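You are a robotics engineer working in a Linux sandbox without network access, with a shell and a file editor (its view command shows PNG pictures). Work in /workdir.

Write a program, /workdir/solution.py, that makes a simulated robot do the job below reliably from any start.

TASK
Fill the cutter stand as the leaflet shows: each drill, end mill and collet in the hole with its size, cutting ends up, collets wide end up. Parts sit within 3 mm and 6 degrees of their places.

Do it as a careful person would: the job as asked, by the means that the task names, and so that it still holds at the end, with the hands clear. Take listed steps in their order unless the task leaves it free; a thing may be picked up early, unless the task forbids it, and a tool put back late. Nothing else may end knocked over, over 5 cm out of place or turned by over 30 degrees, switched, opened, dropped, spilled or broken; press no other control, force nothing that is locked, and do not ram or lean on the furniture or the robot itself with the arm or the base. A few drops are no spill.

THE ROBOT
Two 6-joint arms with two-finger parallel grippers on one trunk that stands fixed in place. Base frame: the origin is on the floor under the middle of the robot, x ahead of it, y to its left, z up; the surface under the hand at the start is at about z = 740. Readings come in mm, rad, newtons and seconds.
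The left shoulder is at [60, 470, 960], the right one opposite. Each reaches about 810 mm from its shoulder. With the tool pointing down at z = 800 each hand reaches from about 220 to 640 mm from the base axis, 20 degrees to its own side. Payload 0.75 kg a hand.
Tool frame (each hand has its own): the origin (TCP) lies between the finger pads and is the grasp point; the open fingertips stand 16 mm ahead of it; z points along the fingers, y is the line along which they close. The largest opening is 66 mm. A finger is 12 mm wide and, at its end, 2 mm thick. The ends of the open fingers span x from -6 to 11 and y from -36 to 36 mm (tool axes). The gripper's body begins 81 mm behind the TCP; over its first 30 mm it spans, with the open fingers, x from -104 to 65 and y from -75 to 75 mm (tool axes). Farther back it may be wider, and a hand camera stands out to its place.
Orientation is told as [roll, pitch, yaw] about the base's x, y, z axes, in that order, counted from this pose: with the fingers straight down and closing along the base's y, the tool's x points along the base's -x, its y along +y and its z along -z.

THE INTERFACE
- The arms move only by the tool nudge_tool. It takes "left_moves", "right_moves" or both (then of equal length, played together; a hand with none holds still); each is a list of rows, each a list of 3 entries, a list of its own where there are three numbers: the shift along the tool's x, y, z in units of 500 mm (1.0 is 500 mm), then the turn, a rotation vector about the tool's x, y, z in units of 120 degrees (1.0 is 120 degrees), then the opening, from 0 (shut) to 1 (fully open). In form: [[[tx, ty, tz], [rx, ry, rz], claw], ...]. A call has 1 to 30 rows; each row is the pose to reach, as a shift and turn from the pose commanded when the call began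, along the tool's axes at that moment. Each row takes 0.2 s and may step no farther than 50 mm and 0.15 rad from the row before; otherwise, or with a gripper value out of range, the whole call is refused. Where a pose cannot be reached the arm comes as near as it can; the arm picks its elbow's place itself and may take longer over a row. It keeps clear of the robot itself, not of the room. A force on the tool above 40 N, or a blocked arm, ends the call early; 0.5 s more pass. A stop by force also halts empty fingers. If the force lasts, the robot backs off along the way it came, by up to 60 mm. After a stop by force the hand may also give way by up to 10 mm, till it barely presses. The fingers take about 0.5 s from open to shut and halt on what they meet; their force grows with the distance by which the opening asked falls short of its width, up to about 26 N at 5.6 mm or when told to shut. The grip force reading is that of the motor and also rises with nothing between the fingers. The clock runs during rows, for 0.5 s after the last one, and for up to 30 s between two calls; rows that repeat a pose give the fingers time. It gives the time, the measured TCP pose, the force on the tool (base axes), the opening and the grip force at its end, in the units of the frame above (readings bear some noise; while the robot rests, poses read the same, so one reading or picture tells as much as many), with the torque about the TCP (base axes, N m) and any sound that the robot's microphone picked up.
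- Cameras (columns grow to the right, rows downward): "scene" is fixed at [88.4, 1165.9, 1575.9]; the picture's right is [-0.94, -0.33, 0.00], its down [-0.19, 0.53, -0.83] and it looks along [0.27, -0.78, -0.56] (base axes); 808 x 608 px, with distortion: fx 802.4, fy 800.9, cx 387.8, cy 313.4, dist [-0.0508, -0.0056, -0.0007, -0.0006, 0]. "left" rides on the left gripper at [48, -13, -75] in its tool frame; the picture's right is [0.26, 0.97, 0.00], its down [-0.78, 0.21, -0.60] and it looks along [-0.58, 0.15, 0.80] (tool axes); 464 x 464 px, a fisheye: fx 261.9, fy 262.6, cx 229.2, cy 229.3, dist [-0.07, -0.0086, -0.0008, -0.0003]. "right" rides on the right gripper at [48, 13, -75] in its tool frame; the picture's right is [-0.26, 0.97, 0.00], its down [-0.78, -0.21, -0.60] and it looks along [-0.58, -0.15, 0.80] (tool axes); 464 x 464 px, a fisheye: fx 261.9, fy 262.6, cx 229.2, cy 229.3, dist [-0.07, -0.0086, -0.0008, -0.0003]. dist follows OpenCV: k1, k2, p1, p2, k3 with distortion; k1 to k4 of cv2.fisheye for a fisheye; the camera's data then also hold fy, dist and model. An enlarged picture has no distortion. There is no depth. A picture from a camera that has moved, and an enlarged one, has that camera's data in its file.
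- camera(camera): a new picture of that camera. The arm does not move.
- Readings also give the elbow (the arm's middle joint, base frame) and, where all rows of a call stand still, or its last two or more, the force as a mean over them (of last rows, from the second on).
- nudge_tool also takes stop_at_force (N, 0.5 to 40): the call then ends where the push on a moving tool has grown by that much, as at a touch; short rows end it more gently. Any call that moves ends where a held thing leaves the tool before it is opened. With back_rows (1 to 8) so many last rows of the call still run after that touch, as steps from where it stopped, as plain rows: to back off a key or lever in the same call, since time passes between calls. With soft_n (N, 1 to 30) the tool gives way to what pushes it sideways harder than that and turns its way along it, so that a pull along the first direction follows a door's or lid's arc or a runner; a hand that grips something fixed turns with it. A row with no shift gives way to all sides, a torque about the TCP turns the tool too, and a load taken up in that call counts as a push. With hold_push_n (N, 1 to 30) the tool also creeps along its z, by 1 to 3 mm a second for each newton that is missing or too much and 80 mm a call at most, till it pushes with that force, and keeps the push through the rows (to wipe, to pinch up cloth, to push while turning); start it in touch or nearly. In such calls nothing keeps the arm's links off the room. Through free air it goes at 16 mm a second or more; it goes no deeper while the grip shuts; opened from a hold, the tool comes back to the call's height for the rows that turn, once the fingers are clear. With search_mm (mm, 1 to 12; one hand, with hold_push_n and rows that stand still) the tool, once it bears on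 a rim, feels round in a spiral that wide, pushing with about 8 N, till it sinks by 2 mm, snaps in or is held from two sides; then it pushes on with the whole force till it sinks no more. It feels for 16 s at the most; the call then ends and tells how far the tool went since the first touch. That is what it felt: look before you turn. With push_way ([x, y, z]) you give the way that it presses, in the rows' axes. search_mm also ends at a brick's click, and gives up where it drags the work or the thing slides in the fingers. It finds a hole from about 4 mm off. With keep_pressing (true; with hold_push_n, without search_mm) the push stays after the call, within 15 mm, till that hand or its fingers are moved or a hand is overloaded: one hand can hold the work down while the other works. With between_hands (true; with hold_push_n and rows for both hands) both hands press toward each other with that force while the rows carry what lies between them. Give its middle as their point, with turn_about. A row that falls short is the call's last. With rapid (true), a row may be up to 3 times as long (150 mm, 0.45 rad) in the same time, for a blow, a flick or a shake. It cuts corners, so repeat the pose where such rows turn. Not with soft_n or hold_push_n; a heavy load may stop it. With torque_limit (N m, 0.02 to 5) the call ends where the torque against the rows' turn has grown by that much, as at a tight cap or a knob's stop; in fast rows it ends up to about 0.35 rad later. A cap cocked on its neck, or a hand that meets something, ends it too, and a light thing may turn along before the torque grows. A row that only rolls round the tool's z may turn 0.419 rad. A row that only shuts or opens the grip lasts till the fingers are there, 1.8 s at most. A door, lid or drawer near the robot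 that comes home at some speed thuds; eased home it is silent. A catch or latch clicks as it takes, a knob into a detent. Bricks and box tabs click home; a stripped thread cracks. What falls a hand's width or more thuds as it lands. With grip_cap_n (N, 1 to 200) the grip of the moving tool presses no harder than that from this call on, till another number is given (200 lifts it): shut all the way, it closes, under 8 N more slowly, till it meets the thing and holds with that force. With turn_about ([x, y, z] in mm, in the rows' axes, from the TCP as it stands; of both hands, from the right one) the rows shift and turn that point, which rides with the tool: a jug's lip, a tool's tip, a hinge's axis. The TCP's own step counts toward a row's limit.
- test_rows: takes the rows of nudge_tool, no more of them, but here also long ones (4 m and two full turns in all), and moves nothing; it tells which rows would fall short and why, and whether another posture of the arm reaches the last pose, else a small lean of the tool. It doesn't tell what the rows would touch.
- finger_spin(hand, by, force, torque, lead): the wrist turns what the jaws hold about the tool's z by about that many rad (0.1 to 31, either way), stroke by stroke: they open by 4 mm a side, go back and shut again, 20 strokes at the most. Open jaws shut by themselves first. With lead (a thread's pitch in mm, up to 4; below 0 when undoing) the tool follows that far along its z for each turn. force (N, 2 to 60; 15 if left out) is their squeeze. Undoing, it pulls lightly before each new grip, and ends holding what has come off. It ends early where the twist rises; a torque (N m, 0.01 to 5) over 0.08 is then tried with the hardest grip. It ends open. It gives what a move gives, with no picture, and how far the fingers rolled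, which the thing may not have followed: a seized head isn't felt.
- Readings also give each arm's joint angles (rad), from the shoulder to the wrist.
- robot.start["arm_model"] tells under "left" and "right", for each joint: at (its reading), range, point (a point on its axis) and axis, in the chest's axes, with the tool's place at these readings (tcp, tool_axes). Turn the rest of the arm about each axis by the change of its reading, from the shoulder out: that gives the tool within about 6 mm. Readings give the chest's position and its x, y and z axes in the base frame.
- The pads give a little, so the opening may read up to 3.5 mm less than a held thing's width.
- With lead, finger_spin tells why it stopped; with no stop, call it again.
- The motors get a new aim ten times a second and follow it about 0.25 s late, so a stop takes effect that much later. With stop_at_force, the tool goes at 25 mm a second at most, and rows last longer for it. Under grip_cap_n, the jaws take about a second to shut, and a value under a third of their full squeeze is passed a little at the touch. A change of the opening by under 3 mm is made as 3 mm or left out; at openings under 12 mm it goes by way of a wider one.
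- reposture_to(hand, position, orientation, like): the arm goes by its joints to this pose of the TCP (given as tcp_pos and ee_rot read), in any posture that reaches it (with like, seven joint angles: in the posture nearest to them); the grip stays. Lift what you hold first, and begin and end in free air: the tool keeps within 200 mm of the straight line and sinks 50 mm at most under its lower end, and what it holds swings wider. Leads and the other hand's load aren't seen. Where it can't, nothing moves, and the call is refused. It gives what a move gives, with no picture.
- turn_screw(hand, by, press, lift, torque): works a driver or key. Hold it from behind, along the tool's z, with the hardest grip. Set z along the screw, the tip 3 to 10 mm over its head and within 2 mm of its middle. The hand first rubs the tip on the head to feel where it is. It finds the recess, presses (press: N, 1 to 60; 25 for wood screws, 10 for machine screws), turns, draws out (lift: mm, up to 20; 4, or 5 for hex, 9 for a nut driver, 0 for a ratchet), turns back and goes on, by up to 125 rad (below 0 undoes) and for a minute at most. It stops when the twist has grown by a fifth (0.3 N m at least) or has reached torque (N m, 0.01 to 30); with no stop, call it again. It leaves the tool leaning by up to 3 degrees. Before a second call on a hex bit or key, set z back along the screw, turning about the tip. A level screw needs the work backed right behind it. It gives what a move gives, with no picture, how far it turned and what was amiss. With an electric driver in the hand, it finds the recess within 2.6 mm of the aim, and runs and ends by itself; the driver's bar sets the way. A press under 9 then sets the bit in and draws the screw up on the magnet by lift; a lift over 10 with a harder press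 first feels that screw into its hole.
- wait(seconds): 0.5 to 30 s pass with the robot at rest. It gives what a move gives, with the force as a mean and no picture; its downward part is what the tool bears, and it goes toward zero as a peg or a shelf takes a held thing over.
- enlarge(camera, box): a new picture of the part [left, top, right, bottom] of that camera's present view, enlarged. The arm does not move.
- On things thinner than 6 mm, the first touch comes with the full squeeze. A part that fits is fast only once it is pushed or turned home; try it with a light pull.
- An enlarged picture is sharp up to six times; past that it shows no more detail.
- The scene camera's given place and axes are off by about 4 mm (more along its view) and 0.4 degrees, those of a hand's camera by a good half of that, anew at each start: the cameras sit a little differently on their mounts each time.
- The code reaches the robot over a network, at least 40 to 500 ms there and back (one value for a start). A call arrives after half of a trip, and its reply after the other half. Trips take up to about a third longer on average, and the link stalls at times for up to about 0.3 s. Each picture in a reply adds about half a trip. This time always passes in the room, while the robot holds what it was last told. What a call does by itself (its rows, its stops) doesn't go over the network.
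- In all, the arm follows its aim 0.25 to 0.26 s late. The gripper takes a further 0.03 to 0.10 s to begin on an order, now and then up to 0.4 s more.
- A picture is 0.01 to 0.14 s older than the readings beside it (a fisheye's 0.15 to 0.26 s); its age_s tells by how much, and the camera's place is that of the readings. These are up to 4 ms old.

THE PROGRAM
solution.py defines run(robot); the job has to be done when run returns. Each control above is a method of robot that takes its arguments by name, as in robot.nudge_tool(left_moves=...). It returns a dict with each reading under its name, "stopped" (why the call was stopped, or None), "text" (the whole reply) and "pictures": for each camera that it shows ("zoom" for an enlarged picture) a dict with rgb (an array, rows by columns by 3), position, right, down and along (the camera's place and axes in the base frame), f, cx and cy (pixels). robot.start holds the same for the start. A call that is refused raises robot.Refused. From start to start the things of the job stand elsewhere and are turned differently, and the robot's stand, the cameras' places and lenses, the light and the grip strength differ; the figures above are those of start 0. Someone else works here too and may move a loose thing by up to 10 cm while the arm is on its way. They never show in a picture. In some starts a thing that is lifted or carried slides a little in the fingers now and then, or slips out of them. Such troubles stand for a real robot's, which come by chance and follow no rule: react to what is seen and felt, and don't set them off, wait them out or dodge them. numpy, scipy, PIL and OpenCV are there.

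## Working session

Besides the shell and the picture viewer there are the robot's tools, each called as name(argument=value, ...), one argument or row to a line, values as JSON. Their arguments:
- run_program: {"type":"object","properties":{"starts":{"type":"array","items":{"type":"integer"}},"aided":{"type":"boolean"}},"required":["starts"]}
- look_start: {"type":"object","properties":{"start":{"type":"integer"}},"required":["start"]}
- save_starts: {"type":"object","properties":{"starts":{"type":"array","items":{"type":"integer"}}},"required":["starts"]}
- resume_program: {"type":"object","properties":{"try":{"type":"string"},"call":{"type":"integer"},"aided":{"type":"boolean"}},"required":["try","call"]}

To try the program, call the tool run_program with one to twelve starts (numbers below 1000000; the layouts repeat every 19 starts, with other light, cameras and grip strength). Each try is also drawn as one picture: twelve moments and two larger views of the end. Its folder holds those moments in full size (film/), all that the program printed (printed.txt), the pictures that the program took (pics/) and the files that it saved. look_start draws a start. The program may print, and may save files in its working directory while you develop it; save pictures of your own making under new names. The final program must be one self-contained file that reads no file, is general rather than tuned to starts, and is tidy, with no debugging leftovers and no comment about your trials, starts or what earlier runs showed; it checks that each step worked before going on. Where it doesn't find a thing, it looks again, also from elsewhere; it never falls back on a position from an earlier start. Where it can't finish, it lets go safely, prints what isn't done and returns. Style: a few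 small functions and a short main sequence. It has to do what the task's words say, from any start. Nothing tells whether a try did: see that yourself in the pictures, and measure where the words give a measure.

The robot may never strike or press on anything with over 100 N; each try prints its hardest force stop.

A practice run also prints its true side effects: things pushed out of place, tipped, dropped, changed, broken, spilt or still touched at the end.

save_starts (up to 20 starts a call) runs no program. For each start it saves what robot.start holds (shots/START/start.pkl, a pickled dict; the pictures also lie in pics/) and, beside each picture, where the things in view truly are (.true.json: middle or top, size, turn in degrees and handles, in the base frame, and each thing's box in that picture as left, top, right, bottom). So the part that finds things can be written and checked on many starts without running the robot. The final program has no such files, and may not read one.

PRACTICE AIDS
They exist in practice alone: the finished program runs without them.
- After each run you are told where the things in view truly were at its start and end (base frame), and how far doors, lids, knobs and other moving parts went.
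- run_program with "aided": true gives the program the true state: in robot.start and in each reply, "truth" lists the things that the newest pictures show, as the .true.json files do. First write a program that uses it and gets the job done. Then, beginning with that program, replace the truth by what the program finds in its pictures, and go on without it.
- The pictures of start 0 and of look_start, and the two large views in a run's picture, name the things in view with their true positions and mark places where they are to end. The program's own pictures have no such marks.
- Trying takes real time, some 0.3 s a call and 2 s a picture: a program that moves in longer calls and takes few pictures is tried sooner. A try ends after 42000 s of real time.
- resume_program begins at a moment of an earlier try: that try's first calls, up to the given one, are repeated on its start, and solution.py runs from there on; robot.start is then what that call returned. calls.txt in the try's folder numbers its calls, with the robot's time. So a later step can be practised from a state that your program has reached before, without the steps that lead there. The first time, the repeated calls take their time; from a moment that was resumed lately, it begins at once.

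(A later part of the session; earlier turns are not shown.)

View /workdir/v/m0.png

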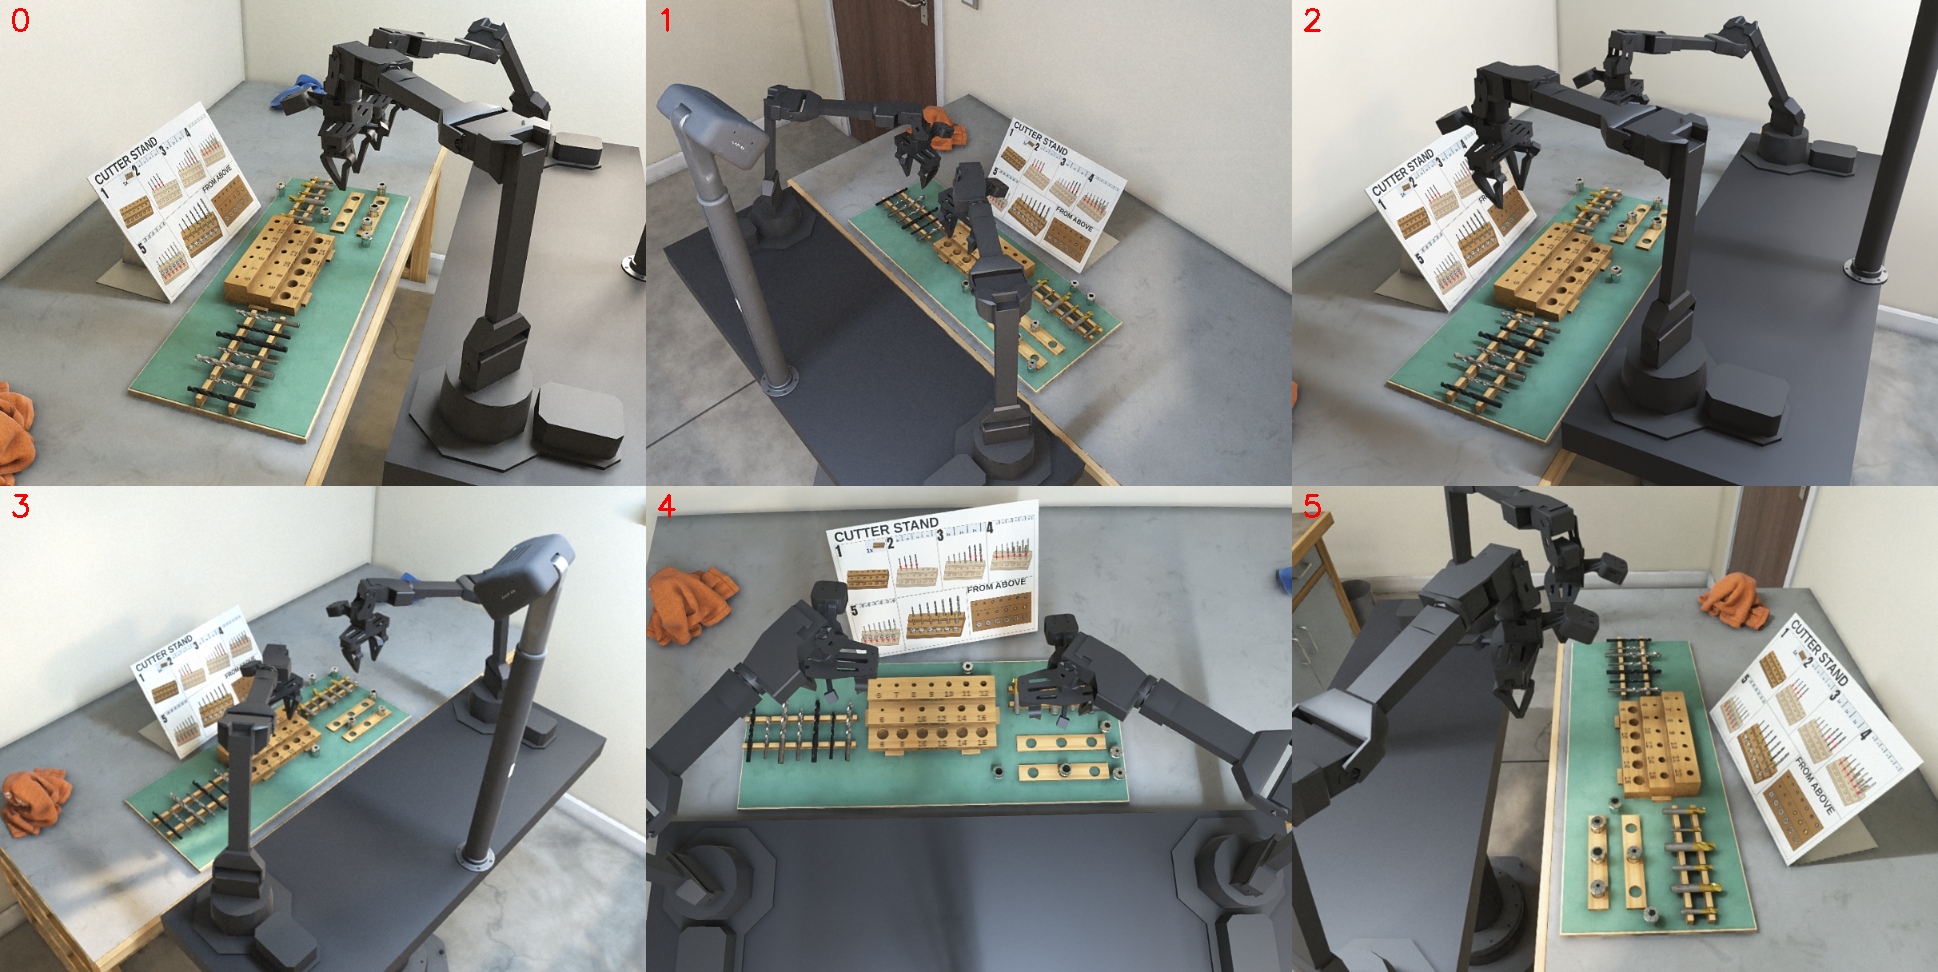

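View /workdir/v/m1.png

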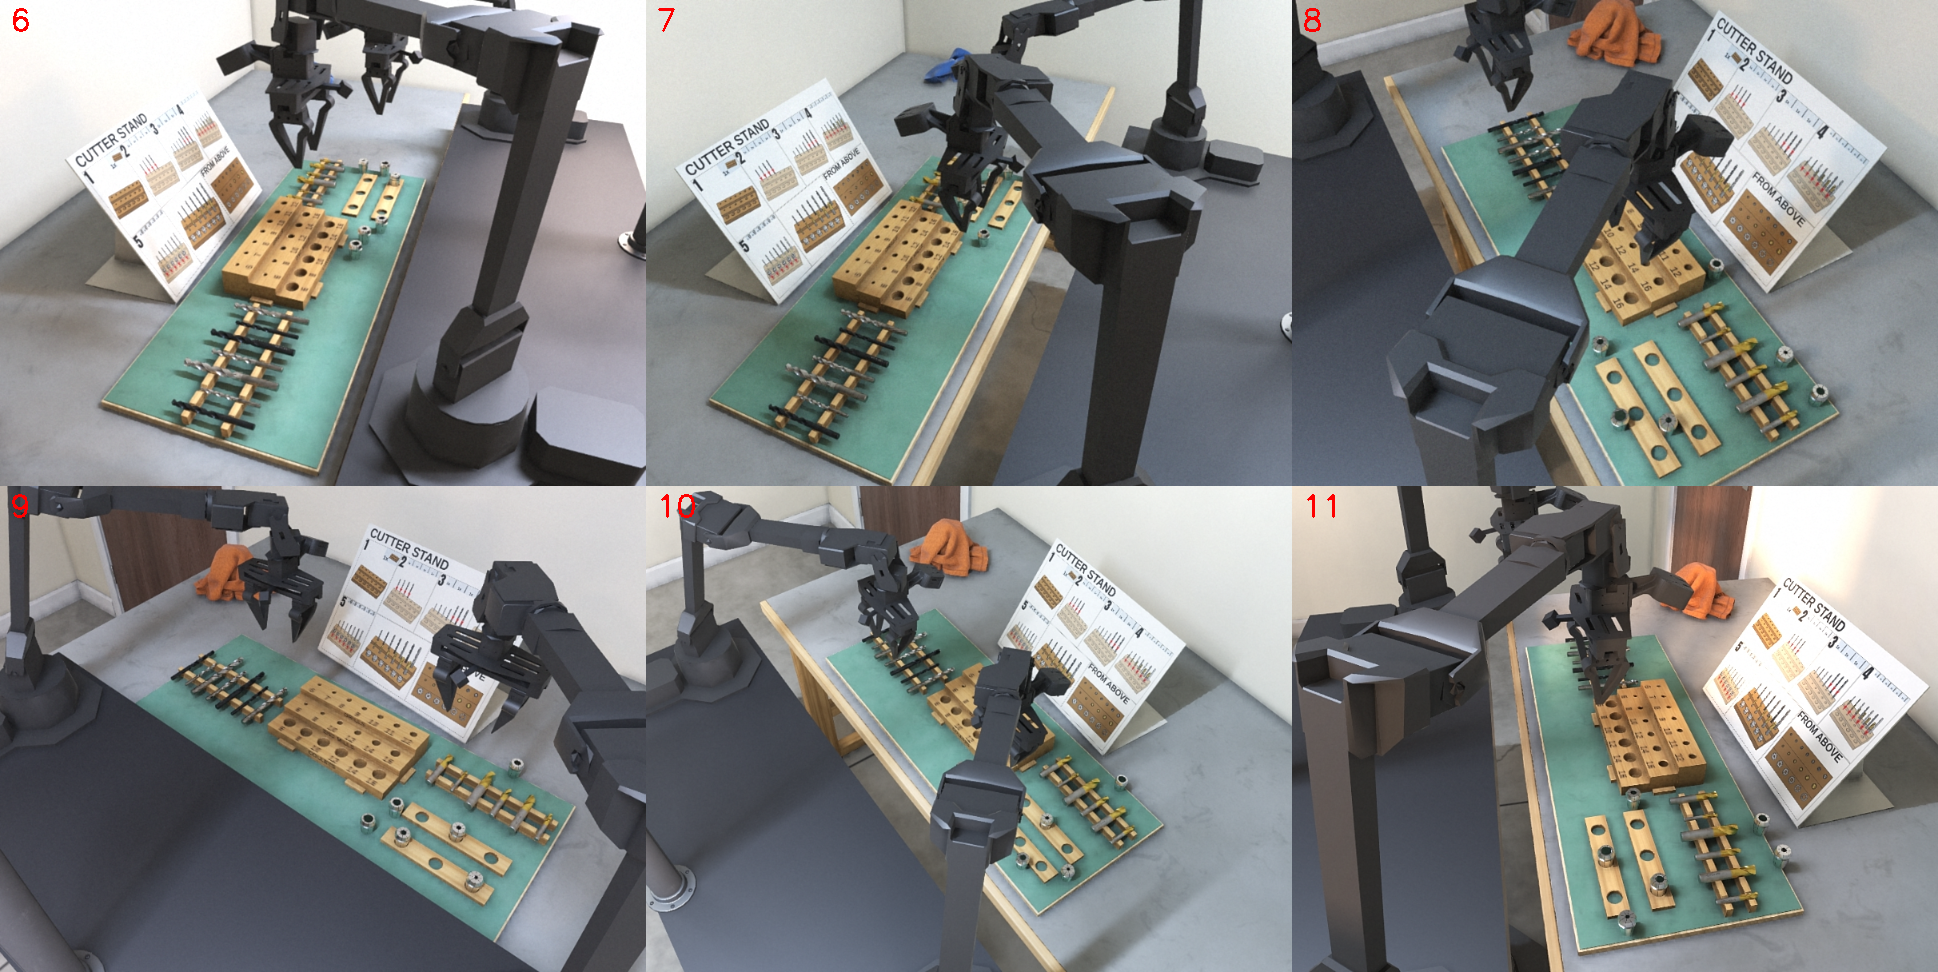

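View /workdir/v/m2.png

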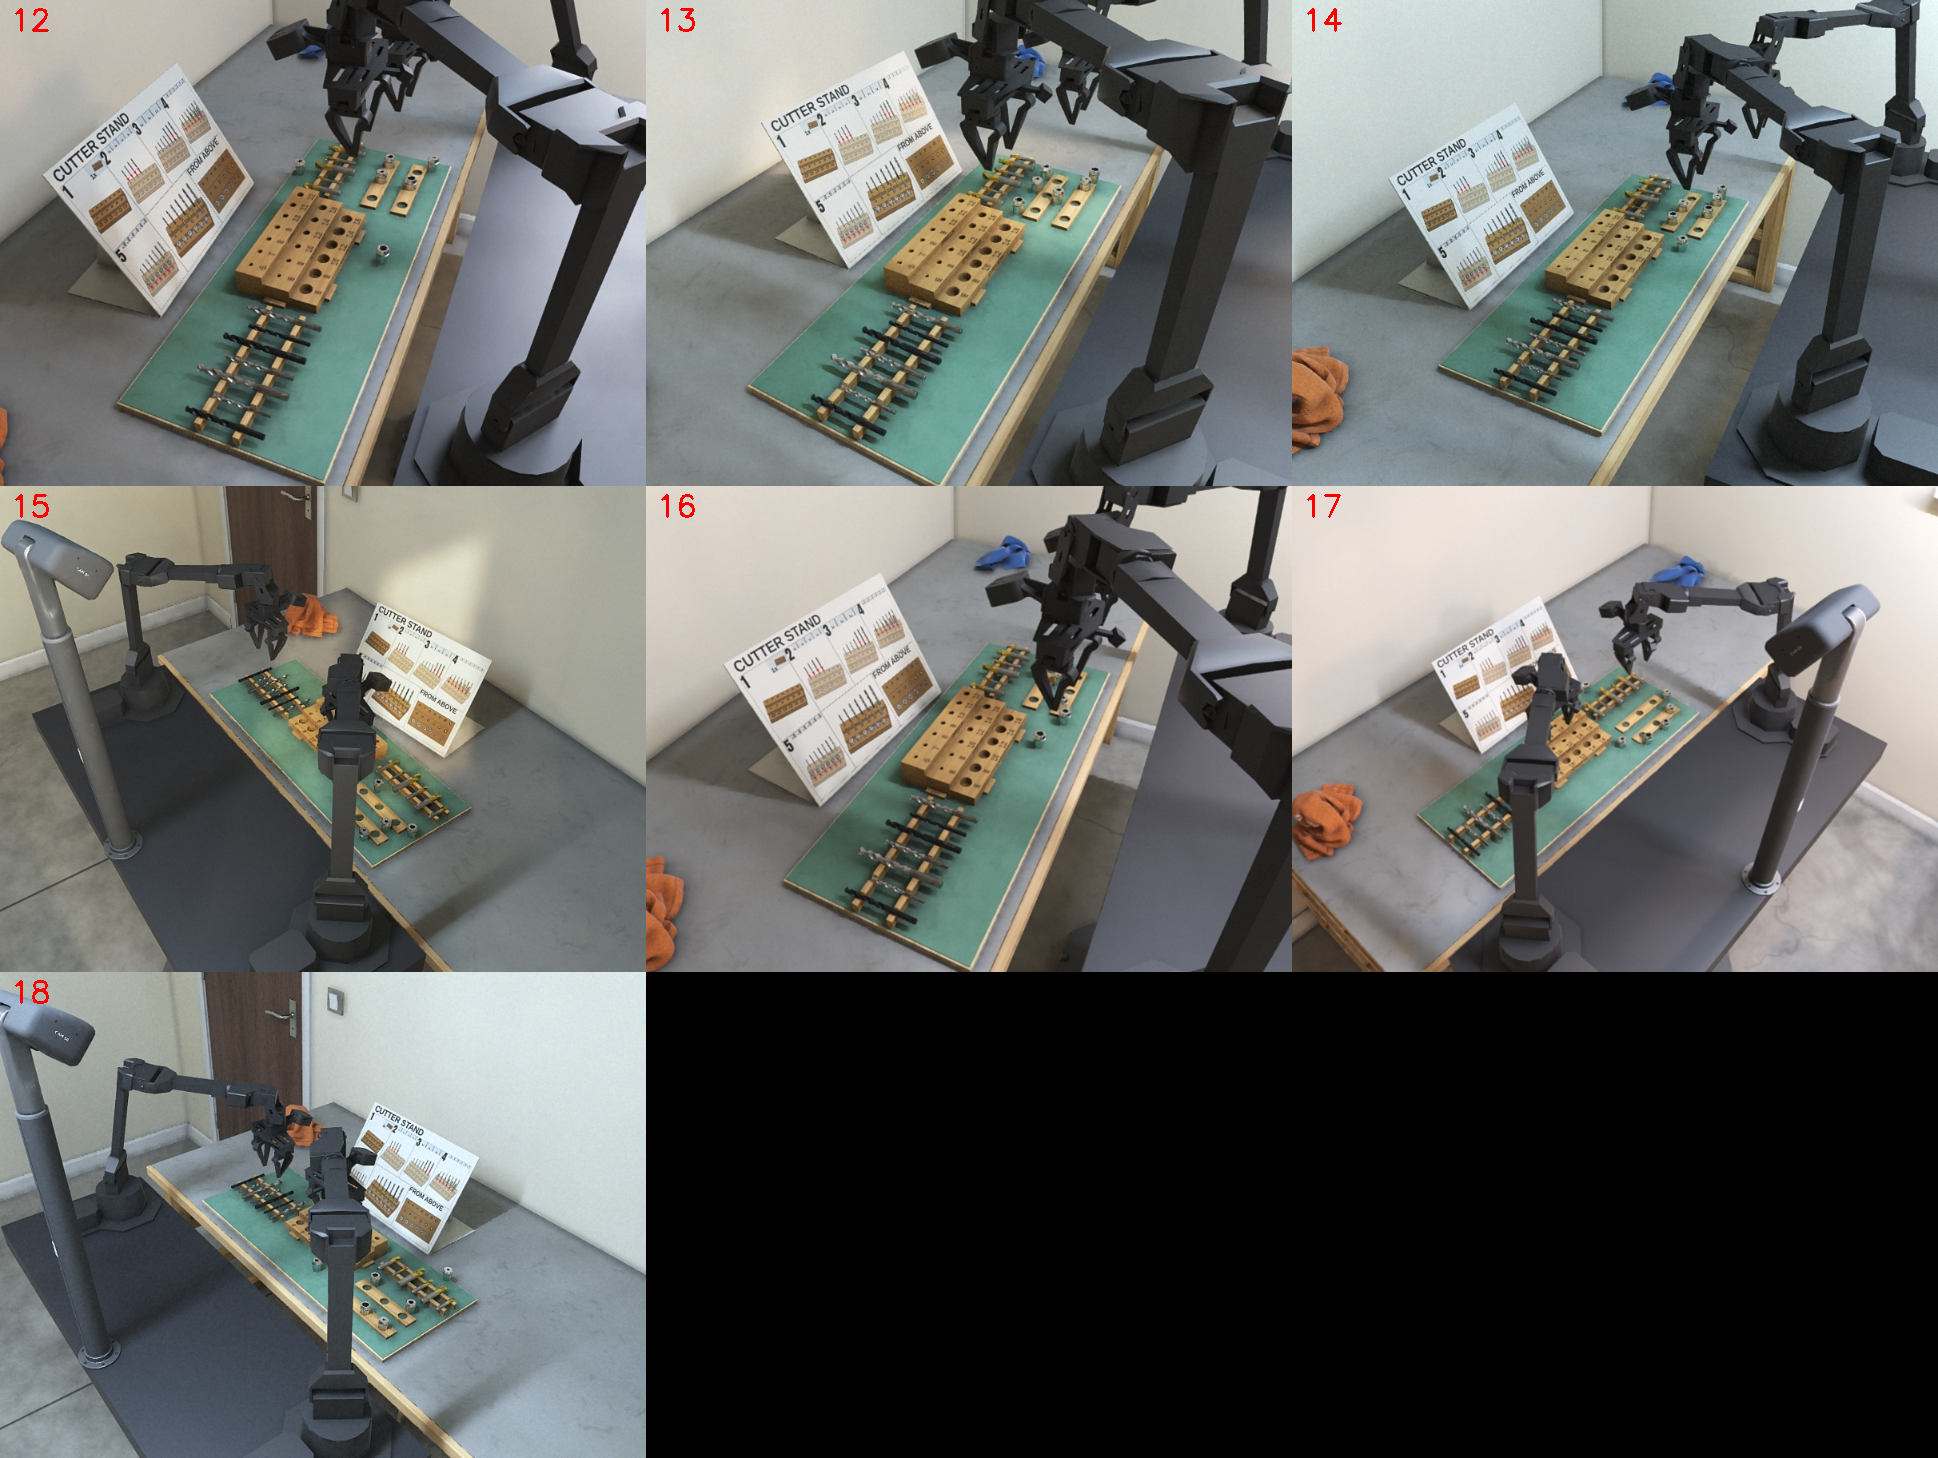

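```bash
cd /workdir; python3 -c "
import json,pickle,numpy as np
for i in range(19):
    th={}
    for c in ['scene','left','right']:
        for t in json.load(open(f'shots/{i}/pics/000_{c}.true.json'))['things']:
            th[t['name']]=t
    s=pickle.load(open(f'shots/{i}/start.pkl','rb'))
    print(i,'cam',s['pictures']['scene']['position'],s['pictures']['scene']['f'],'sh',s['arm_model']['left']['point'][1],s['arm_model']['right']['point'][1],s['chest position'], s['left_tcp_pos'],s['right_tcp_pos'])
    o=np.array(th['twelve millimetre end mill']['centre'])
    print('   o',o,[(n.split()[0][:5],n.split()[-1][0],[int(x) for x in np.array(t['centre'])-o][:2],int(t['yaw']),t['tilt']) for n,t in th.items() if 'collet' in n])
    print('   ',[([int(x) for x in np.array(t['centre'])-o][:2],int(t['yaw'])) for n,t in th.items() if 'collet' not in n])
"
```

```text
0 cam [  88.4 1165.9 1575.9] 802.4 sh [60.0, 470.0, 0.0] [60.0, -470.0, 0.0] [-0.1, 0.1, 960.0] [347.1, 233.8, 1071.3] [350.1, -33.1, 1021.8]
   o [548. -53. 774.] [('six', 'c', [-182, 32], -143, 0), ('eight', 'c', [86, -122], -105, 0), ('ten', 'c', [-168, -27], -90, 0), ('twelv', 'c', [-160, -204], -177, 0), ('fourt', 'c', [-61, -40], 131, 0), ('sixte', 'c', [-168, -92], -90, 0)]
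    [([0, -40], -90), ([0, -200], -90), ([0, -120], -90), ([0, 0], -90), ([0, -160], -90), ([0, -80], -90), ([-84, 536], -90), ([-79, 396], -90), ([-76, 466], -90), ([-74, 571], -90)]
1 cam [-428.8 -893.7 2112.2] 802.4 sh [60.0, 470.0, 0.0] [60.0, -470.0, 0.0] [0.1, -0.1, 960.0] [367.0, 200.0, 1013.5] [270.0, -104.1, 1068.7]
   o [ 498. -153.  774.] [('six', 'c', [-197, -174], 175, 0), ('eight', 'c', [-103, -92], -90, 0), ('ten', 'c', [79, -65], -22, 0), ('twelv', 'c', [78, -126], -174, 0), ('fourt', 'c', [-149, 130], 0, 0), ('sixte', 'c', [-168, -92], -90, 0)]
    [([0, -40], -90), ([0, -200], -90), ([0, -120], -90), ([0, 0], -90), ([0, -160], -90), ([0, -80], -90), ([-84, 536], -90), ([-79, 396], -90), ([-76, 466], -90), ([-74, 571], -90)]
2 cam [-148.5 1184.6 1590.9] 802.4 sh [60.0, 470.0, 0.0] [60.0, -470.0, 0.0] [0.0, 0.1, 959.9] [391.3, 371.3, 1069.7] [348.7, -44.2, 1018.2]
   o [448.  -3. 774.] [('six', 'c', [-135, -192], 144, 0), ('eight', 'c', [-103, -92], -90, 0), ('ten', 'c', [-161, 141], -128, 0), ('twelv', 'c', [94, -199], 84, 0), ('fourt', 'c', [-103, -27], -90, 0), ('sixte', 'c', [-168, -92], -90, 0)]
    [([0, -40], -90), ([0, -200], -90), ([0, -120], -90), ([0, 0], -90), ([0, -160], -90), ([0, -80], -90), ([-84, 536], -90), ([-79, 396], -90), ([-76, 466], -90), ([-74, 571], -90)]
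3 cam [-580.2  904.4 2022.8] 802.4 sh [60.0, 470.0, 0.0] [60.0, -470.0, 0.0] [-0.0, -0.2, 959.8] [339.3, 98.0, 976.0] [260.1, -127.0, 1086.4]
   o [ 498. -153.  774.] [('six', 'c', [-168, -157], -90, 0), ('eight', 'c', [70, -202], -28, 0), ('ten', 'c', [-152, 111], 65, 0), ('twelv', 'c', [96, -123], 62, 0), ('fourt', 'c', [-139, -52], 134, 0), ('sixte', 'c', [-99, -199], -59, 0)]
    [([0, -40], -90), ([0, -200], -90), ([0, -120], -90), ([0, 0], -90), ([0, -160], -90), ([0, -80], -90), ([-84, 536], -90), ([-79, 396], -90), ([-76, 466], -90), ([-74, 571], -90)]
4 cam [  11.    38.3 1826.7] 654.6 sh [60.0, 470.0, 0.0] [60.0, -470.0, 0.0] [0.0, -0.0, 960.0] [352.8, 224.9, 1060.8] [323.4, -140.8, 1000.2]
   o [ 448. -103.  774.] [('six', 'c', [-132, -202], 84, 0), ('eight', 'c', [-179, -202], -154, 0), ('ten', 'c', [68, 104], -129, 0), ('twelv', 'c', [-75, -187], 144, 0), ('fourt', 'c', [-171, 47], 151, 0), ('sixte', 'c', [-168, -92], -90, 0)]
    [([0, -40], -90), ([0, -200], -90), ([0, -120], -90), ([0, 0], -90), ([0, -160], -90), ([0, -80], -90), ([-84, 536], -90), ([-79, 396], -90), ([-76, 466], -90), ([-74, 571], -90)]
5 cam [ 388.6 -633.6 1549.9] 606.5 sh [60.0, 470.0, 0.0] [60.0, -470.0, 0.0] [0.1, 0.1, 960.0] [324.7, 139.4, 1038.9] [271.9, -99.2, 1082.6]
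   o [ 548. -103.  774.] [('six', 'c', [-168, -157], -90, 0), ('eight', 'c', [-103, -92], -90, 0), ('ten', 'c', [-168, -27], -90, 0), ('twelv', 'c', [-81, -207], 6, 0), ('fourt', 'c', [-133, 19], 167, 0), ('sixte', 'c', [-168, -92], -90, 0)]
    [([0, -40], -90), ([0, -200], -90), ([0, -120], -90), ([0, 0], -90), ([0, -160], -90), ([0, -80], -90), ([-84, 536], -90), ([-79, 396], -90), ([-76, 466], -90), ([-74, 571], -90)]
6 cam [ 104.8  895.3 1371.1] 666.4 sh [60.0, 470.0, 0.0] [60.0, -470.0, 0.0] [0.1, 0.0, 959.8] [330.7, 255.9, 1053.6] [287.0, -17.2, 1036.4]
   o [448. -53. 774.] [('six', 'c', [-168, -157], -90, 0), ('eight', 'c', [-79, -204], -70, 0), ('ten', 'c', [-158, 87], -158, 0), ('twelv', 'c', [-181, 38], -88, 0), ('fourt', 'c', [-155, 142], 134, 0), ('sixte', 'c', [-132, -207], 59, 0)]
    [([0, -40], -90), ([0, -200], -90), ([0, -120], -90), ([0, 0], -90), ([0, -160], -90), ([0, -80], -90), ([-84, 536], -90), ([-79, 396], -90), ([-76, 466], -90), ([-74, 571], -90)]
7 cam [ 110.8  708.  1462.7] 649.0 sh [60.0, 470.0, 0.0] [60.0, -470.0, 0.0] [-0.3, 0.0, 960.2] [319.7, 151.9, 1023.4] [378.2, -175.6, 976.9]
   o [ 548. -153.  774.] [('six', 'c', [-128, -200], -171, 0), ('eight', 'c', [-103, -92], -90, 0), ('ten', 'c', [-74, -39], -127, 0), ('twelv', 'c', [-103, -157], -90, 0), ('fourt', 'c', [-164, 64], -21, 0), ('sixte', 'c', [-177, -203], -165, 0)]
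    [([0, -40], -90), ([0, -120], -90), ([0, 0], -90), ([0, -160], -90), ([0, -80], -90), ([-84, 536], -90), ([-79, 396], -90), ([-76, 466], -90), ([-74, 571], -90), ([-72, 361], -90)]
8 cam [ 110.8 -606.4 1592.6] 782.0 sh [60.0, 470.0, 0.0] [60.0, -470.0, 0.0] [-0.0, -0.0, 960.1] [331.4, 122.4, 1049.3] [368.6, -195.7, 1031.0]
   o [ 498. -203.  774.] [('six', 'c', [69, -121], -64, 0), ('eight', 'c', [-140, -131], 31, 0), ('ten', 'c', [-166, 23], -173, 0), ('twelv', 'c', [74, -195], -39, 0), ('fourt', 'c', [72, 66], -168, 0), ('sixte', 'c', [-196, -94], -78, 0)]
    [([0, -40], -90), ([0, -200], -90), ([0, -120], -90), ([0, 0], -90), ([0, -160], -90), ([0, -80], -90), ([-84, 536], -90), ([-79, 396], -90), ([-76, 466], -90), ([-74, 571], -90)]
9 cam [-219.9 -389.3 1537.6] 701.7 sh [60.0, 470.0, 0.0] [60.0, -470.0, 0.0] [-0.2, 0.1, 960.2] [383.7, 164.6, 976.5] [358.1, -214.5, 1018.7]
   o [ 448. -153.  774.] [('six', 'c', [-168, -157], -90, 0), ('eight', 'c', [-103, -92], -90, 0), ('ten', 'c', [-168, -27], -90, 0), ('twelv', 'c', [91, -106], -30, 0), ('fourt', 'c', [-123, 15], -109, 0), ('sixte', 'c', [-181, 33], 152, 0)]
    [([0, -40], -90), ([0, -200], -90), ([0, -120], -90), ([0, 0], -90), ([0, -160], -90), ([0, -80], -90), ([-84, 536], -90), ([-79, 396], -90), ([-76, 466], -90), ([-74, 571], -90)]
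10 cam [ -78.7 -682.4 1854.3] 802.4 sh [60.0, 470.0, 0.0] [60.0, -470.0, 0.0] [-0.1, 0.2, 960.1] [331.0, 124.2, 1029.0] [382.5, -164.8, 976.5]
   o [ 548. -153.  774.] [('six', 'c', [-143, -200], 82, 0), ('eight', 'c', [-103, -92], -90, 0), ('ten', 'c', [-146, 57], -157, 0), ('twelv', 'c', [-196, -132], -156, 0), ('fourt', 'c', [-165, 107], -104, 0), ('sixte', 'c', [83, -110], 158, 0)]
    [([0, -40], -90), ([0, -200], -90), ([0, -120], -90), ([0, 0], -90), ([0, -160], -90), ([0, -80], -90), ([-84, 536], -90), ([-79, 396], -90), ([-76, 466], -90), ([-74, 571], -90)]
11 cam [ 222.8 -713.2 1442.2] 696.4 sh [60.0, 470.0, 0.0] [60.0, -470.0, 0.0] [0.0, 0.1, 959.9] [261.2, 126.2, 1084.6] [329.4, -127.1, 1050.7]
   o [ 498. -103.  774.] [('six', 'c', [-162, -208], 88, 0), ('eight', 'c', [95, -143], 177, 0), ('ten', 'c', [-99, 20], -76, 0), ('twelv', 'c', [-103, -157], -90, 0), ('fourt', 'c', [90, -76], 108, 0), ('sixte', 'c', [-168, -92], -90, 0)]
    [([0, -40], -90), ([0, -200], -90), ([0, -120], -90), ([0, 0], -90), ([0, -160], -90), ([0, -80], -90), ([-84, 536], -90), ([-79, 396], -90), ([-76, 466], -90), ([-74, 571], -90)]
12 cam [ 145.4  882.  1482.2] 725.9 sh [60.0, 470.0, 0.0] [60.0, -470.0, 0.0] [0.1, 0.1, 959.9] [340.9, 242.1, 1100.3] [349.7, -40.7, 1021.9]
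   o [498. -53. 774.] [('six', 'c', [-195, -190], -80, 0), ('eight', 'c', [-103, -92], -90, 0), ('ten', 'c', [77, -64], -143, 0), ('twelv', 'c', [-103, -157], -90, 0), ('fourt', 'c', [-177, 149], 148, 0), ('sixte', 'c', [-168, -92], -90, 0)]
    [([0, -40], -90), ([0, -200], -90), ([0, -120], -90), ([0, 0], -90), ([0, -160], -90), ([0, -80], -90), ([-84, 536], -90), ([-79, 396], -90), ([-76, 466], -90), ([-74, 571], -90)]
13 cam [  73.   842.3 1412. ] 696.9 sh [60.0, 470.0, 0.0] [60.0, -470.0, 0.0] [0.0, 0.1, 960.1] [346.3, 234.5, 1062.2] [339.4, -94.8, 996.5]
   o [498. -53. 774.] [('six', 'c', [-168, -157], -90, 0), ('eight', 'c', [-74, -105], -90, 0), ('ten', 'c', [-131, -85], 48, 0), ('twelv', 'c', [-71, -166], -95, 0), ('fourt', 'c', [-72, -10], 75, 0), ('sixte', 'c', [-172, -206], -61, 0)]
    [([0, -40], -90), ([0, -200], -90), ([0, -120], -90), ([0, 0], -90), ([0, -160], -90), ([0, -80], -90), ([-84, 536], -90), ([-79, 396], -90), ([-76, 466], -90), ([-74, 571], -90)]
14 cam [  57.1 1131.3 1566.7] 802.4 sh [60.0, 470.0, 0.0] [60.0, -470.0, 0.0] [-0.0, -0.1, 960.0] [347.6, 233.6, 1079.5] [334.6, -110.4, 1030.5]
   o [598. -53. 774.] [('six', 'c', [-168, -157], -90, 0), ('eight', 'c', [-103, -92], -90, 0), ('ten', 'c', [-161, 59], -150, 0), ('twelv', 'c', [-166, -205], -54, 0), ('fourt', 'c', [-103, -27], -90, 0), ('sixte', 'c', [-168, -92], -90, 0)]
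    [([0, -40], -90), ([0, -200], -90), ([0, -120], -90), ([0, 0], -90), ([0, -160], -90), ([0, -80], -90), ([-84, 536], -90), ([-79, 396], -90), ([-76, 466], -90), ([-74, 571], -90)]
15 cam [ -369.2 -1010.7  1991.4] 802.4 sh [60.0, 470.0, 0.0] [60.0, -470.0, 0.0] [0.0, 0.1, 960.0] [306.5, 176.8, 1080.3] [327.0, -133.4, 1001.1]
   o [ 498. -103.  774.] [('six', 'c', [-198, -148], 35, 0), ('eight', 'c', [-136, -158], 17, 0), ('ten', 'c', [-66, -41], -44, 0), ('twelv', 'c', [-95, -208], -173, 0), ('fourt', 'c', [-142, 99], -17, 0), ('sixte', 'c', [-196, -86], -23, 0)]
    [([0, -40], -90), ([0, -200], -90), ([0, -120], -90), ([0, 0], -90), ([0, -160], -90), ([0, -80], -90), ([-84, 536], -90), ([-79, 396], -90), ([-76, 466], -90), ([-74, 571], -90)]
16 cam [ 198.5  736.2 1454.1] 642.2 sh [60.0, 470.0, 0.0] [60.0, -470.0, 0.0] [0.1, -0.0, 960.1] [308.2, 173.6, 1063.5] [326.9, -134.0, 1031.7]
   o [ 548. -153.  774.] [('six', 'c', [-131, -120], 106, 0), ('eight', 'c', [-89, -207], -69, 0), ('ten', 'c', [-168, -27], -90, 0), ('twelv', 'c', [-187, 17], -76, 0), ('fourt', 'c', [-163, 111], -133, 0), ('sixte', 'c', [-75, -128], -176, 0)]
    [([0, -40], -90), ([0, -200], -90), ([0, -120], -90), ([0, 0], -90), ([0, -160], -90), ([0, -80], -90), ([-84, 536], -90), ([-79, 396], -90), ([-76, 466], -90), ([-74, 571], -90)]
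17 cam [-448.3  818.6 2114.7] 802.4 sh [60.0, 470.0, 0.0] [60.0, -470.0, 0.0] [0.0, 0.1, 960.1] [337.7, 105.8, 1038.5] [312.4, -166.0, 1094.0]
   o [ 498. -203.  774.] [('six', 'c', [-168, -157], -90, 0), ('eight', 'c', [-121, -201], -103, 0), ('ten', 'c', [-150, 44], 85, 0), ('twelv', 'c', [-198, -97], 136, 0), ('fourt', 'c', [87, -59], 45, 0), ('sixte', 'c', [-196, -18], -108, 0)]
    [([0, -40], -90), ([0, -200], -90), ([0, -120], -90), ([0, 0], -90), ([0, -160], -90), ([0, -80], -90), ([-84, 536], -90), ([-79, 396], -90), ([-76, 466], -90), ([-74, 571], -90)]
18 cam [ -425.6 -1015.1  1868.7] 802.4 sh [60.0, 470.0, 0.0] [60.0, -470.0, 0.0] [0.1, -0.0, 960.1] [375.9, 182.8, 1000.2] [320.6, -149.3, 1047.1]
   o [ 548. -103.  774.] [('six', 'c', [-168, -157], -90, 0), ('eight', 'c', [89, -125], 142, 0), ('ten', 'c', [-158, 113], -165, 0), ('twelv', 'c', [-75, -154], -176, 0), ('fourt', 'c', [-76, -26], -80, 0), ('sixte', 'c', [-168, -92], -90, 0)]
    [([0, -40], -90), ([0, -200], -90), ([0, -120], -90), ([0, 0], -90), ([0, -160], -90), ([0, -80], -90), ([-83, 536], -90), ([-79, 396], -90), ([-76, 466], -90), ([-74, 571], -90)]
```

```bash
cd /workdir; cat > solution.py <<'EOF'
import numpy as np, time, os, sys
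def show(r):
    print(r['text']); print({k:(list(v.keys()) if k=='pictures' else type(v).__name__) for k,v in r.items()})
    for c,p in r.get('pictures',{}).items():
        print(c,{k:(v if k!='rgb' else v.shape) for k,v in p.items()})
def run(robot):
    print(os.getcwd(), [m for m in dir(robot) if not m.startswith('_')])
    t=time.time()
    r=robot.enlarge(camera='scene',box=[215,10,505,220]); show(r); print(time.time()-t)
    r=robot.enlarge(camera='scene',box=[260,215,460,350]); show(r); print(time.time()-t)
    r=robot.enlarge(camera='scene',box=[110,240,290,370]); show(r); print(time.time()-t)
    r=robot.enlarge(camera='scene',box=[420,230,620,390]); show(r); print(time.time()-t)
    r=robot.nudge_tool(left_moves=[[[0,0,0.05*i],[0,0,0],1] for i in range(1,6)]); show(r); print(time.time()-t)
    r=robot.camera(camera='left'); show(r); print(time.time()-t)
    r=robot.enlarge(camera='left',box=[150,100,310,260]); show(r); print(time.time()-t)
    r=robot.test_rows(left_moves=[[[0,0,0.05*i],[0,0.1*i,0],1] for i in range(1,6)]); show(r); print(time.time()-t)
    r=robot.wait(seconds=0.5); show(r); print(time.time()-t)
    print(robot.start.get('truth'))
EOF
```

```text
(no output)
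```

run_program(
  starts=[4],
  aided=true,
)

```text
start 4: the program ran to its end; ended at 3 s after 9 calls; force stops 0; side effects: none; picture: runs/002_start4/film.png
truly, at the start (base frame, mm): six millimetre collet middle [316.0, -305.0, 771.0], turned 84.0 degrees; eight millimetre collet middle [269.0, -305.0, 771.0], turned -154.0 degrees; ten millimetre collet middle [516.0, 1.0, 771.0], turned -129.0 degrees; twelve millimetre collet middle [373.0, -290.0, 771.0], turned 144.0 degrees; fourteen millimetre collet middle [277.0, -56.0, 771.0], turned 151.0 degrees; sixteen millimetre collet middle [280.0, -195.0, 771.0], turned -90.0 degrees; six millimetre end mill middle [448.0, -143.0, 770.0], turned -90.0 degrees; eight millimetre end mill middle [448.0, -303.0, 772.0], turned -90.0 degrees; ten millimetre end mill middle [448.0, -223.0, 773.0], turned -90.0 degrees; twelve millimetre end mill middle [448.0, -103.0, 774.0], turned -90.0 degrees; fourteen millimetre end mill middle [448.0, -263.0, 776.0], turned -90.0 degrees; sixteen millimetre end mill middle [448.0, -183.0, 777.0], turned -90.0 degrees; six millimetre jobber drill middle [364.0, 433.0, 770.0], turned -90.0 degrees; seven millimetre jobber drill middle [369.0, 293.0, 771.0], turned -90.0 degrees; eight millimetre jobber drill middle [372.0, 363.0, 772.0], turned -90.0 degrees; nine millimetre jobber drill middle [374.0, 468.0, 772.0], turned -90.0 degrees
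truly, at the end (base frame, mm): six millimetre collet middle [316.0, -305.0, 771.0], turned 84.0 degrees; eight millimetre collet middle [269.0, -305.0, 771.0], turned -154.0 degrees; ten millimetre collet middle [516.0, 1.0, 771.0], turned -129.0 degrees; twelve millimetre collet middle [373.0, -290.0, 771.0], turned 144.0 degrees; fourteen millimetre collet middle [277.0, -56.0, 771.0], turned 151.0 degrees; sixteen millimetre collet middle [280.0, -195.0, 771.0], turned -90.0 degrees; six millimetre end mill middle [448.0, -143.0, 770.0], turned -90.0 degrees; eight millimetre end mill middle [448.0, -303.0, 772.0], turned -90.0 degrees; ten millimetre end mill middle [448.0, -223.0, 773.0], turned -90.0 degrees; twelve millimetre end mill middle [448.0, -103.0, 774.0], turned -90.0 degrees; fourteen millimetre end mill middle [448.0, -263.0, 776.0], turned -90.0 degrees; sixteen millimetre end mill middle [448.0, -183.0, 777.0], turned -90.0 degrees; six millimetre jobber drill middle [364.0, 433.0, 770.0], turned -90.0 degrees; seven millimetre jobber drill middle [369.0, 293.0, 771.0], turned -90.0 degrees; eight millimetre jobber drill middle [372.0, 363.0, 772.0], turned -90.0 degrees; nine millimetre jobber drill middle [374.0, 468.0, 772.0], turned -90.0 degrees
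135
[{'name': 'six millimetre collet', 'centre': [316.0, -305.0, 771.0], 'size': [26.0, 26.0, 34.0], 'yaw': 84.0, 'tilt': 0, 'foot_top_z': [754.0, 788.0]}, {'name': 'eight millimetre collet', 'centre': [269.0, -305.0, 771.0], 'size': [26.0, 26.0, 34.0], 'yaw': -154.0, 'tilt': 0, 'foot_top_z': [754.0, 788.0]}, {'name': 'ten millimetre collet', 'centre': [516.0, 1.0, 771.0], 'size': [26.0, 26.0, 34.0], 'yaw': -129.0, 'tilt': 0, 'foot_top_z': [754.0, 788.0]}, {'name': 'twelve millimetre collet', 'centre': [373.0, -290.0, 771.0], 'size': [26.0, 26.0, 34.0], 'yaw': 144.0, 'tilt': 0, 'foot_top_z': [754.0, 788.0]}, {'name': 'fourteen millimetre collet', 'centre': [277.0, -56.0, 771.0], 'size': [26.0, 26.0, 34.0], 'yaw': 151.0, 'tilt': 0, 'foot_top_z': [754.0, 788.0]}, {'name': 'sixteen millimetre collet', 'centre': [280.0, -195.0, 771.0], 'size': [26.0, 26.0, 34.0], 'yaw': -90.0, 'tilt': 0, 'foot_top_z': [754.0, 788.0]}, {'name': 'six millimetre end mill', 'centre': [448.0, -143.0, 770.0], 'size': [6.0, 6.0, 57.0], 'yaw': -90.0, 'tilt': 90, 'foot_top_z': [767.0, 773.0]}, {'name': 'eight millimetre end mill', 'centre': [448.0, -303.0, 772.0], 'size': [8.0, 8.0, 63.0], 'yaw': -90.0, 'tilt': 90, 'foot_top_z': [768.0, 776.0]}, {'name': 'ten millimetre end mill', 'centre': [448.0, -223.0, 773.0], 'size': [10.0, 10.0, 72.0], 'yaw': -90.0, 'tilt': 90, 'foot_top_z': [768.0, 778.0]}, {'name': 'twelve millimetre end mill', 'centre': [448.0, -103.0, 774.0], 'size': [12.0, 12.0, 83.0], 'yaw': -90.0, 'tilt': 90, 'foot_top_z': [768.0, 780.0]}, {'name': 'fourteen millimetre end mill', 'centre': [448.0, -263.0, 776.0], 'size': [14.0, 14.0, 87.0], 'yaw': -90.0, 'tilt': 90, 'foot_top_z': [769.0, 783.0]}, {'name': 'sixteen millimetre end mill', 'centre': [448.0, -183.0, 777.0], 'size': [16.0, 16.0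, 92.0], 'yaw': -90.0, 'tilt': 90, 'foot_top_z': [769.0, 785.0]}, {'name': 'six millimetre jobber drill', 'centre': [364.0, 433.0, 770.0], 'size': [6.0, 6.0, 93.0], 'yaw': -90.0, 'tilt': 90, 'foot_top_z': [767.0, 773.0]}, {'name': 'seven millimetre jobber drill', 'centre': [369.0, 293.0, 771.0], 'size': [7.0, 7.0, 109.0], 'yaw': -90.0, 'tilt': 90, 'foot_top_z': [767.0, 774.0]}, {'name': 'eight millimetre jobber drill', 'centre': [372.0, 363.0, 772.0], 'size': [8.0, 8.0, 117.0], 'yaw': -90.0, 'tilt': 90, 'foot_top_z': [768.0, 776.0]}, {'name': 'nine millimetre jobber drill', 'centre': [374.0, 468.0, 772.0], 'size': [9.0, 9.0, 125.0], 'yaw': -90.0, 'tilt': 90, 'foot_top_z': [768.0, 777.0]}]
```

```bash
cd /workdir; ls -R runs/002_start4; cat runs/002_start4/calls.txt; cut -c1-600 runs/002_start4/printed.txt | grep -v "^left_\|^right_\|^chest" | head -60
```

```text
runs/002_start4:
calls.txt
film
film.png
pics
printed.txt
solution.py

runs/002_start4/film:
00_0s.png
01_0s.png
02_0s.png
03_0s.png
04_0s.png
05_0s.png
06_3s.png
07_3s.png
08_3s.png
09_3s.png
10_3s.png
11_3s.png

runs/002_start4/pics:
000_left.json
000_left.png
000_right.json
000_right.png
000_scene.json
000_scene.png
001_zoom.json
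001_zoom.png
002_zoom.json
002_zoom.png
003_zoom.json
003_zoom.png
004_zoom.json
004_zoom.png
006_left.json
006_left.png
007_zoom.json
007_zoom.png
1 0.1 s enlarge
2 0.2 s enlarge
3 0.3 s enlarge
4 0.4 s enlarge
5 2.0 s nudge_tool
6 2.1 s camera
7 2.2 s enlarge
8 2.3 s test_rows
9 3.4 s wait
/workdir/runs/002_start4 ['Refused', 'start']
2.75 times; it has an f, cx and cy of its own
{'stopped': 'NoneType', 'text': 'str', '2.75 times; it has an f, cx and cy of its own': 'str', 'truth': 'list', 'pictures': ['zoom']}
zoom {'position': array([  11. ,   38.3, 1826.7]), 'right': array([-0.0221, -0.9998,  0.    ]), 'down': array([-0.9496,  0.021 , -0.3128]), 'along': array([ 0.3127, -0.0069, -0.9498]), 'f': 1798.9, 'cx': 481.3, 'cy': 856.7, 'age_s': 0.085, 'rgb': (609, 808, 3)}
0.8990991115570068
4.03 times; it has an f, cx and cy of its own
{'stopped': 'NoneType', 'text': 'str', '4.03 times; it has an f, cx and cy of its own': 'str', 'truth': 'list', 'pictures': ['zoom']}
zoom {'position': array([  11. ,   38.3, 1826.7]), 'right': array([-0.0221, -0.9998,  0.    ]), 'down': array([-0.9496,  0.021 , -0.3128]), 'along': array([ 0.3127, -0.0069, -0.9498]), 'f': 2638.3, 'cx': 516.4, 'cy': 429.6, 'age_s': 0.062, 'rgb': (609, 808, 3)}
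1.797605276107788
4.43 times; it has an f, cx and cy of its own
{'stopped': 'NoneType', 'text': 'str', '4.43 times; it has an f, cx and cy of its own': 'str', 'truth': 'list', 'pictures': ['zoom']}
zoom {'position': array([  11. ,   38.3, 1826.7]), 'right': array([-0.0221, -0.9998,  0.    ]), 'down': array([-0.9496,  0.021 , -0.3128]), 'along': array([ 0.3127, -0.0069, -0.9498]), 'f': 2898.5, 'cx': 1241.3, 'cy': 341.6, 'age_s': 0.106, 'rgb': (609, 808, 3)}
2.4596121311187744
3.77 times; it has an f, cx and cy of its own
{'stopped': 'NoneType', 'text': 'str', '3.77 times; it has an f, cx and cy of its own': 'str', 'truth': 'list', 'pictures': ['zoom']}
zoom {'position': array([  11. ,   38.3, 1826.7]), 'right': array([-0.0221, -0.9998,  0.    ]), 'down': array([-0.9496,  0.021 , -0.3128]), 'along': array([ 0.3127, -0.0069, -0.9498]), 'f': 2467.5, 'cx': -98.0, 'cy': 317.1, 'age_s': 0.083, 'rgb': (609, 808, 3)}
3.090137243270874
t: 2.0
left joints allow a turn about the tool's z of: [3.665, -2.269]
{'stopped': 'NoneType', 'text': 'str', 't': 'float', 'left_tcp_pos': 'list', 'left_ee_rot': 'list', 'left_wrist_force': 'list', 'left_wrist_torque': 'list', 'left_finger_gap': 'float', 'left_grip_force': 'float', 'left_joint angles': 'list', 'left_elbow': 'list', 'right_tcp_pos': 'list', 'right_ee_rot': 'list', 'right_wrist_force': 'list', 'right_wrist_torque': 'list', 'right_finger_gap': 'float', 'right_grip_force': 'float', 'right_joint angles': 'list', 'right_elbow': 'list', "left joints allow a turn about the tool's z of": 'list', 'chest position': 'list', 'chest axes': 'list', 'truth': 'l
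4.023038387298584
taken
{'stopped': 'NoneType', 'text': 'str', 'taken': 'str', 'truth': 'list', 'pictures': ['left']}
left {'position': array([ 305.3,  210.9, 1016.2]), 'right': array([-0.2481,  0.9687,  0.0089]), 'down': array([0.7812, 0.1945, 0.5933]), 'along': array([ 0.5729,  0.1542, -0.805 ]), 'f': 261.9, 'cx': 229.2, 'cy': 229.3, 'fy': 262.6, 'dist': array([-0.07  , -0.0086, -0.0008, -0.0003]), 'model': 'fisheye', 'age_s': 0.239, 'rgb': (464, 464, 3)}
4.606538772583008
2.48 times; it has an f, cx and cy of its own
{'stopped': 'NoneType', 'text': 'str', '2.48 times; it has an f, cx and cy of its own': 'str', 'truth': 'list', 'pictures': ['zoom']}
zoom {'position': array([ 305.3,  211. , 1015.9]), 'right': array([-0.2481,  0.9687,  0.0089]), 'down': array([0.7812, 0.1946, 0.5933]), 'along': array([ 0.573 ,  0.1541, -0.8049]), 'f': 650.2, 'cx': 229.2, 'cy': 379.1, 'age_s': 0.239, 'rgb': (464, 464, 3)}
5.052728891372681
every row is in reach
{'stopped': 'NoneType', 'text': 'str', 'every row is in reach': 'str', 'truth': 'list', 'pictures': []}
5.158393144607544
t: 3.4
{'stopped': 'NoneType', 'text': 'str', 't': 'float', 'left_tcp_pos': 'list', 'left_ee_rot': 'list', 'left_wrist_force': 'list', 'left_mean force': 'list', 'left_wrist_torque': 'list', 'left_finger_gap': 'float', 'left_grip_force': 'float', 'left_joint angles': 'list', 'left_elbow': 'list', 'right_tcp_pos': 'list', 'right_ee_rot': 'list', 'right_wrist_force': 'list', 'right_mean force': 'list', 'right_wrist_torque': 'list', 'right_finger_gap': 'float', 'right_grip_force': 'float', 'right_joint angles': 'list', 'right_elbow': 'list', 'chest position': 'list', 'chest axes': 'list', 'truth': 'list
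5.735804080963135
[{'name': 'six millimetre collet', 'centre': [316.0, -305.0, 771.0], 'size': [26.0, 26.0, 34.0], 'yaw': 84.0, 'tilt': 0, 'foot_top_z': [754.0, 788.0]}, {'name': 'eight millimetre collet', 'centre': [269.0, -305.0, 771.0], 'size': [26.0, 26.0, 34.0], 'yaw': -154.0, 'tilt': 0, 'foot_top_z': [754.0, 788.0]}, {'name': 'ten millimetre collet', 'centre': [516.0, 1.0, 771.0], 'size': [26.0, 26.0, 34.0], 'yaw': -129.0, 'tilt': 0, 'foot_top_z': [754.0, 788.0]}, {'name': 'twelve millimetre collet', 'centre': [373.0, -290.0, 771.0], 'size': [26.0, 26.0, 34.0], 'yaw': 144.0, 'tilt': 0, 'foot_top_z': [754.
```

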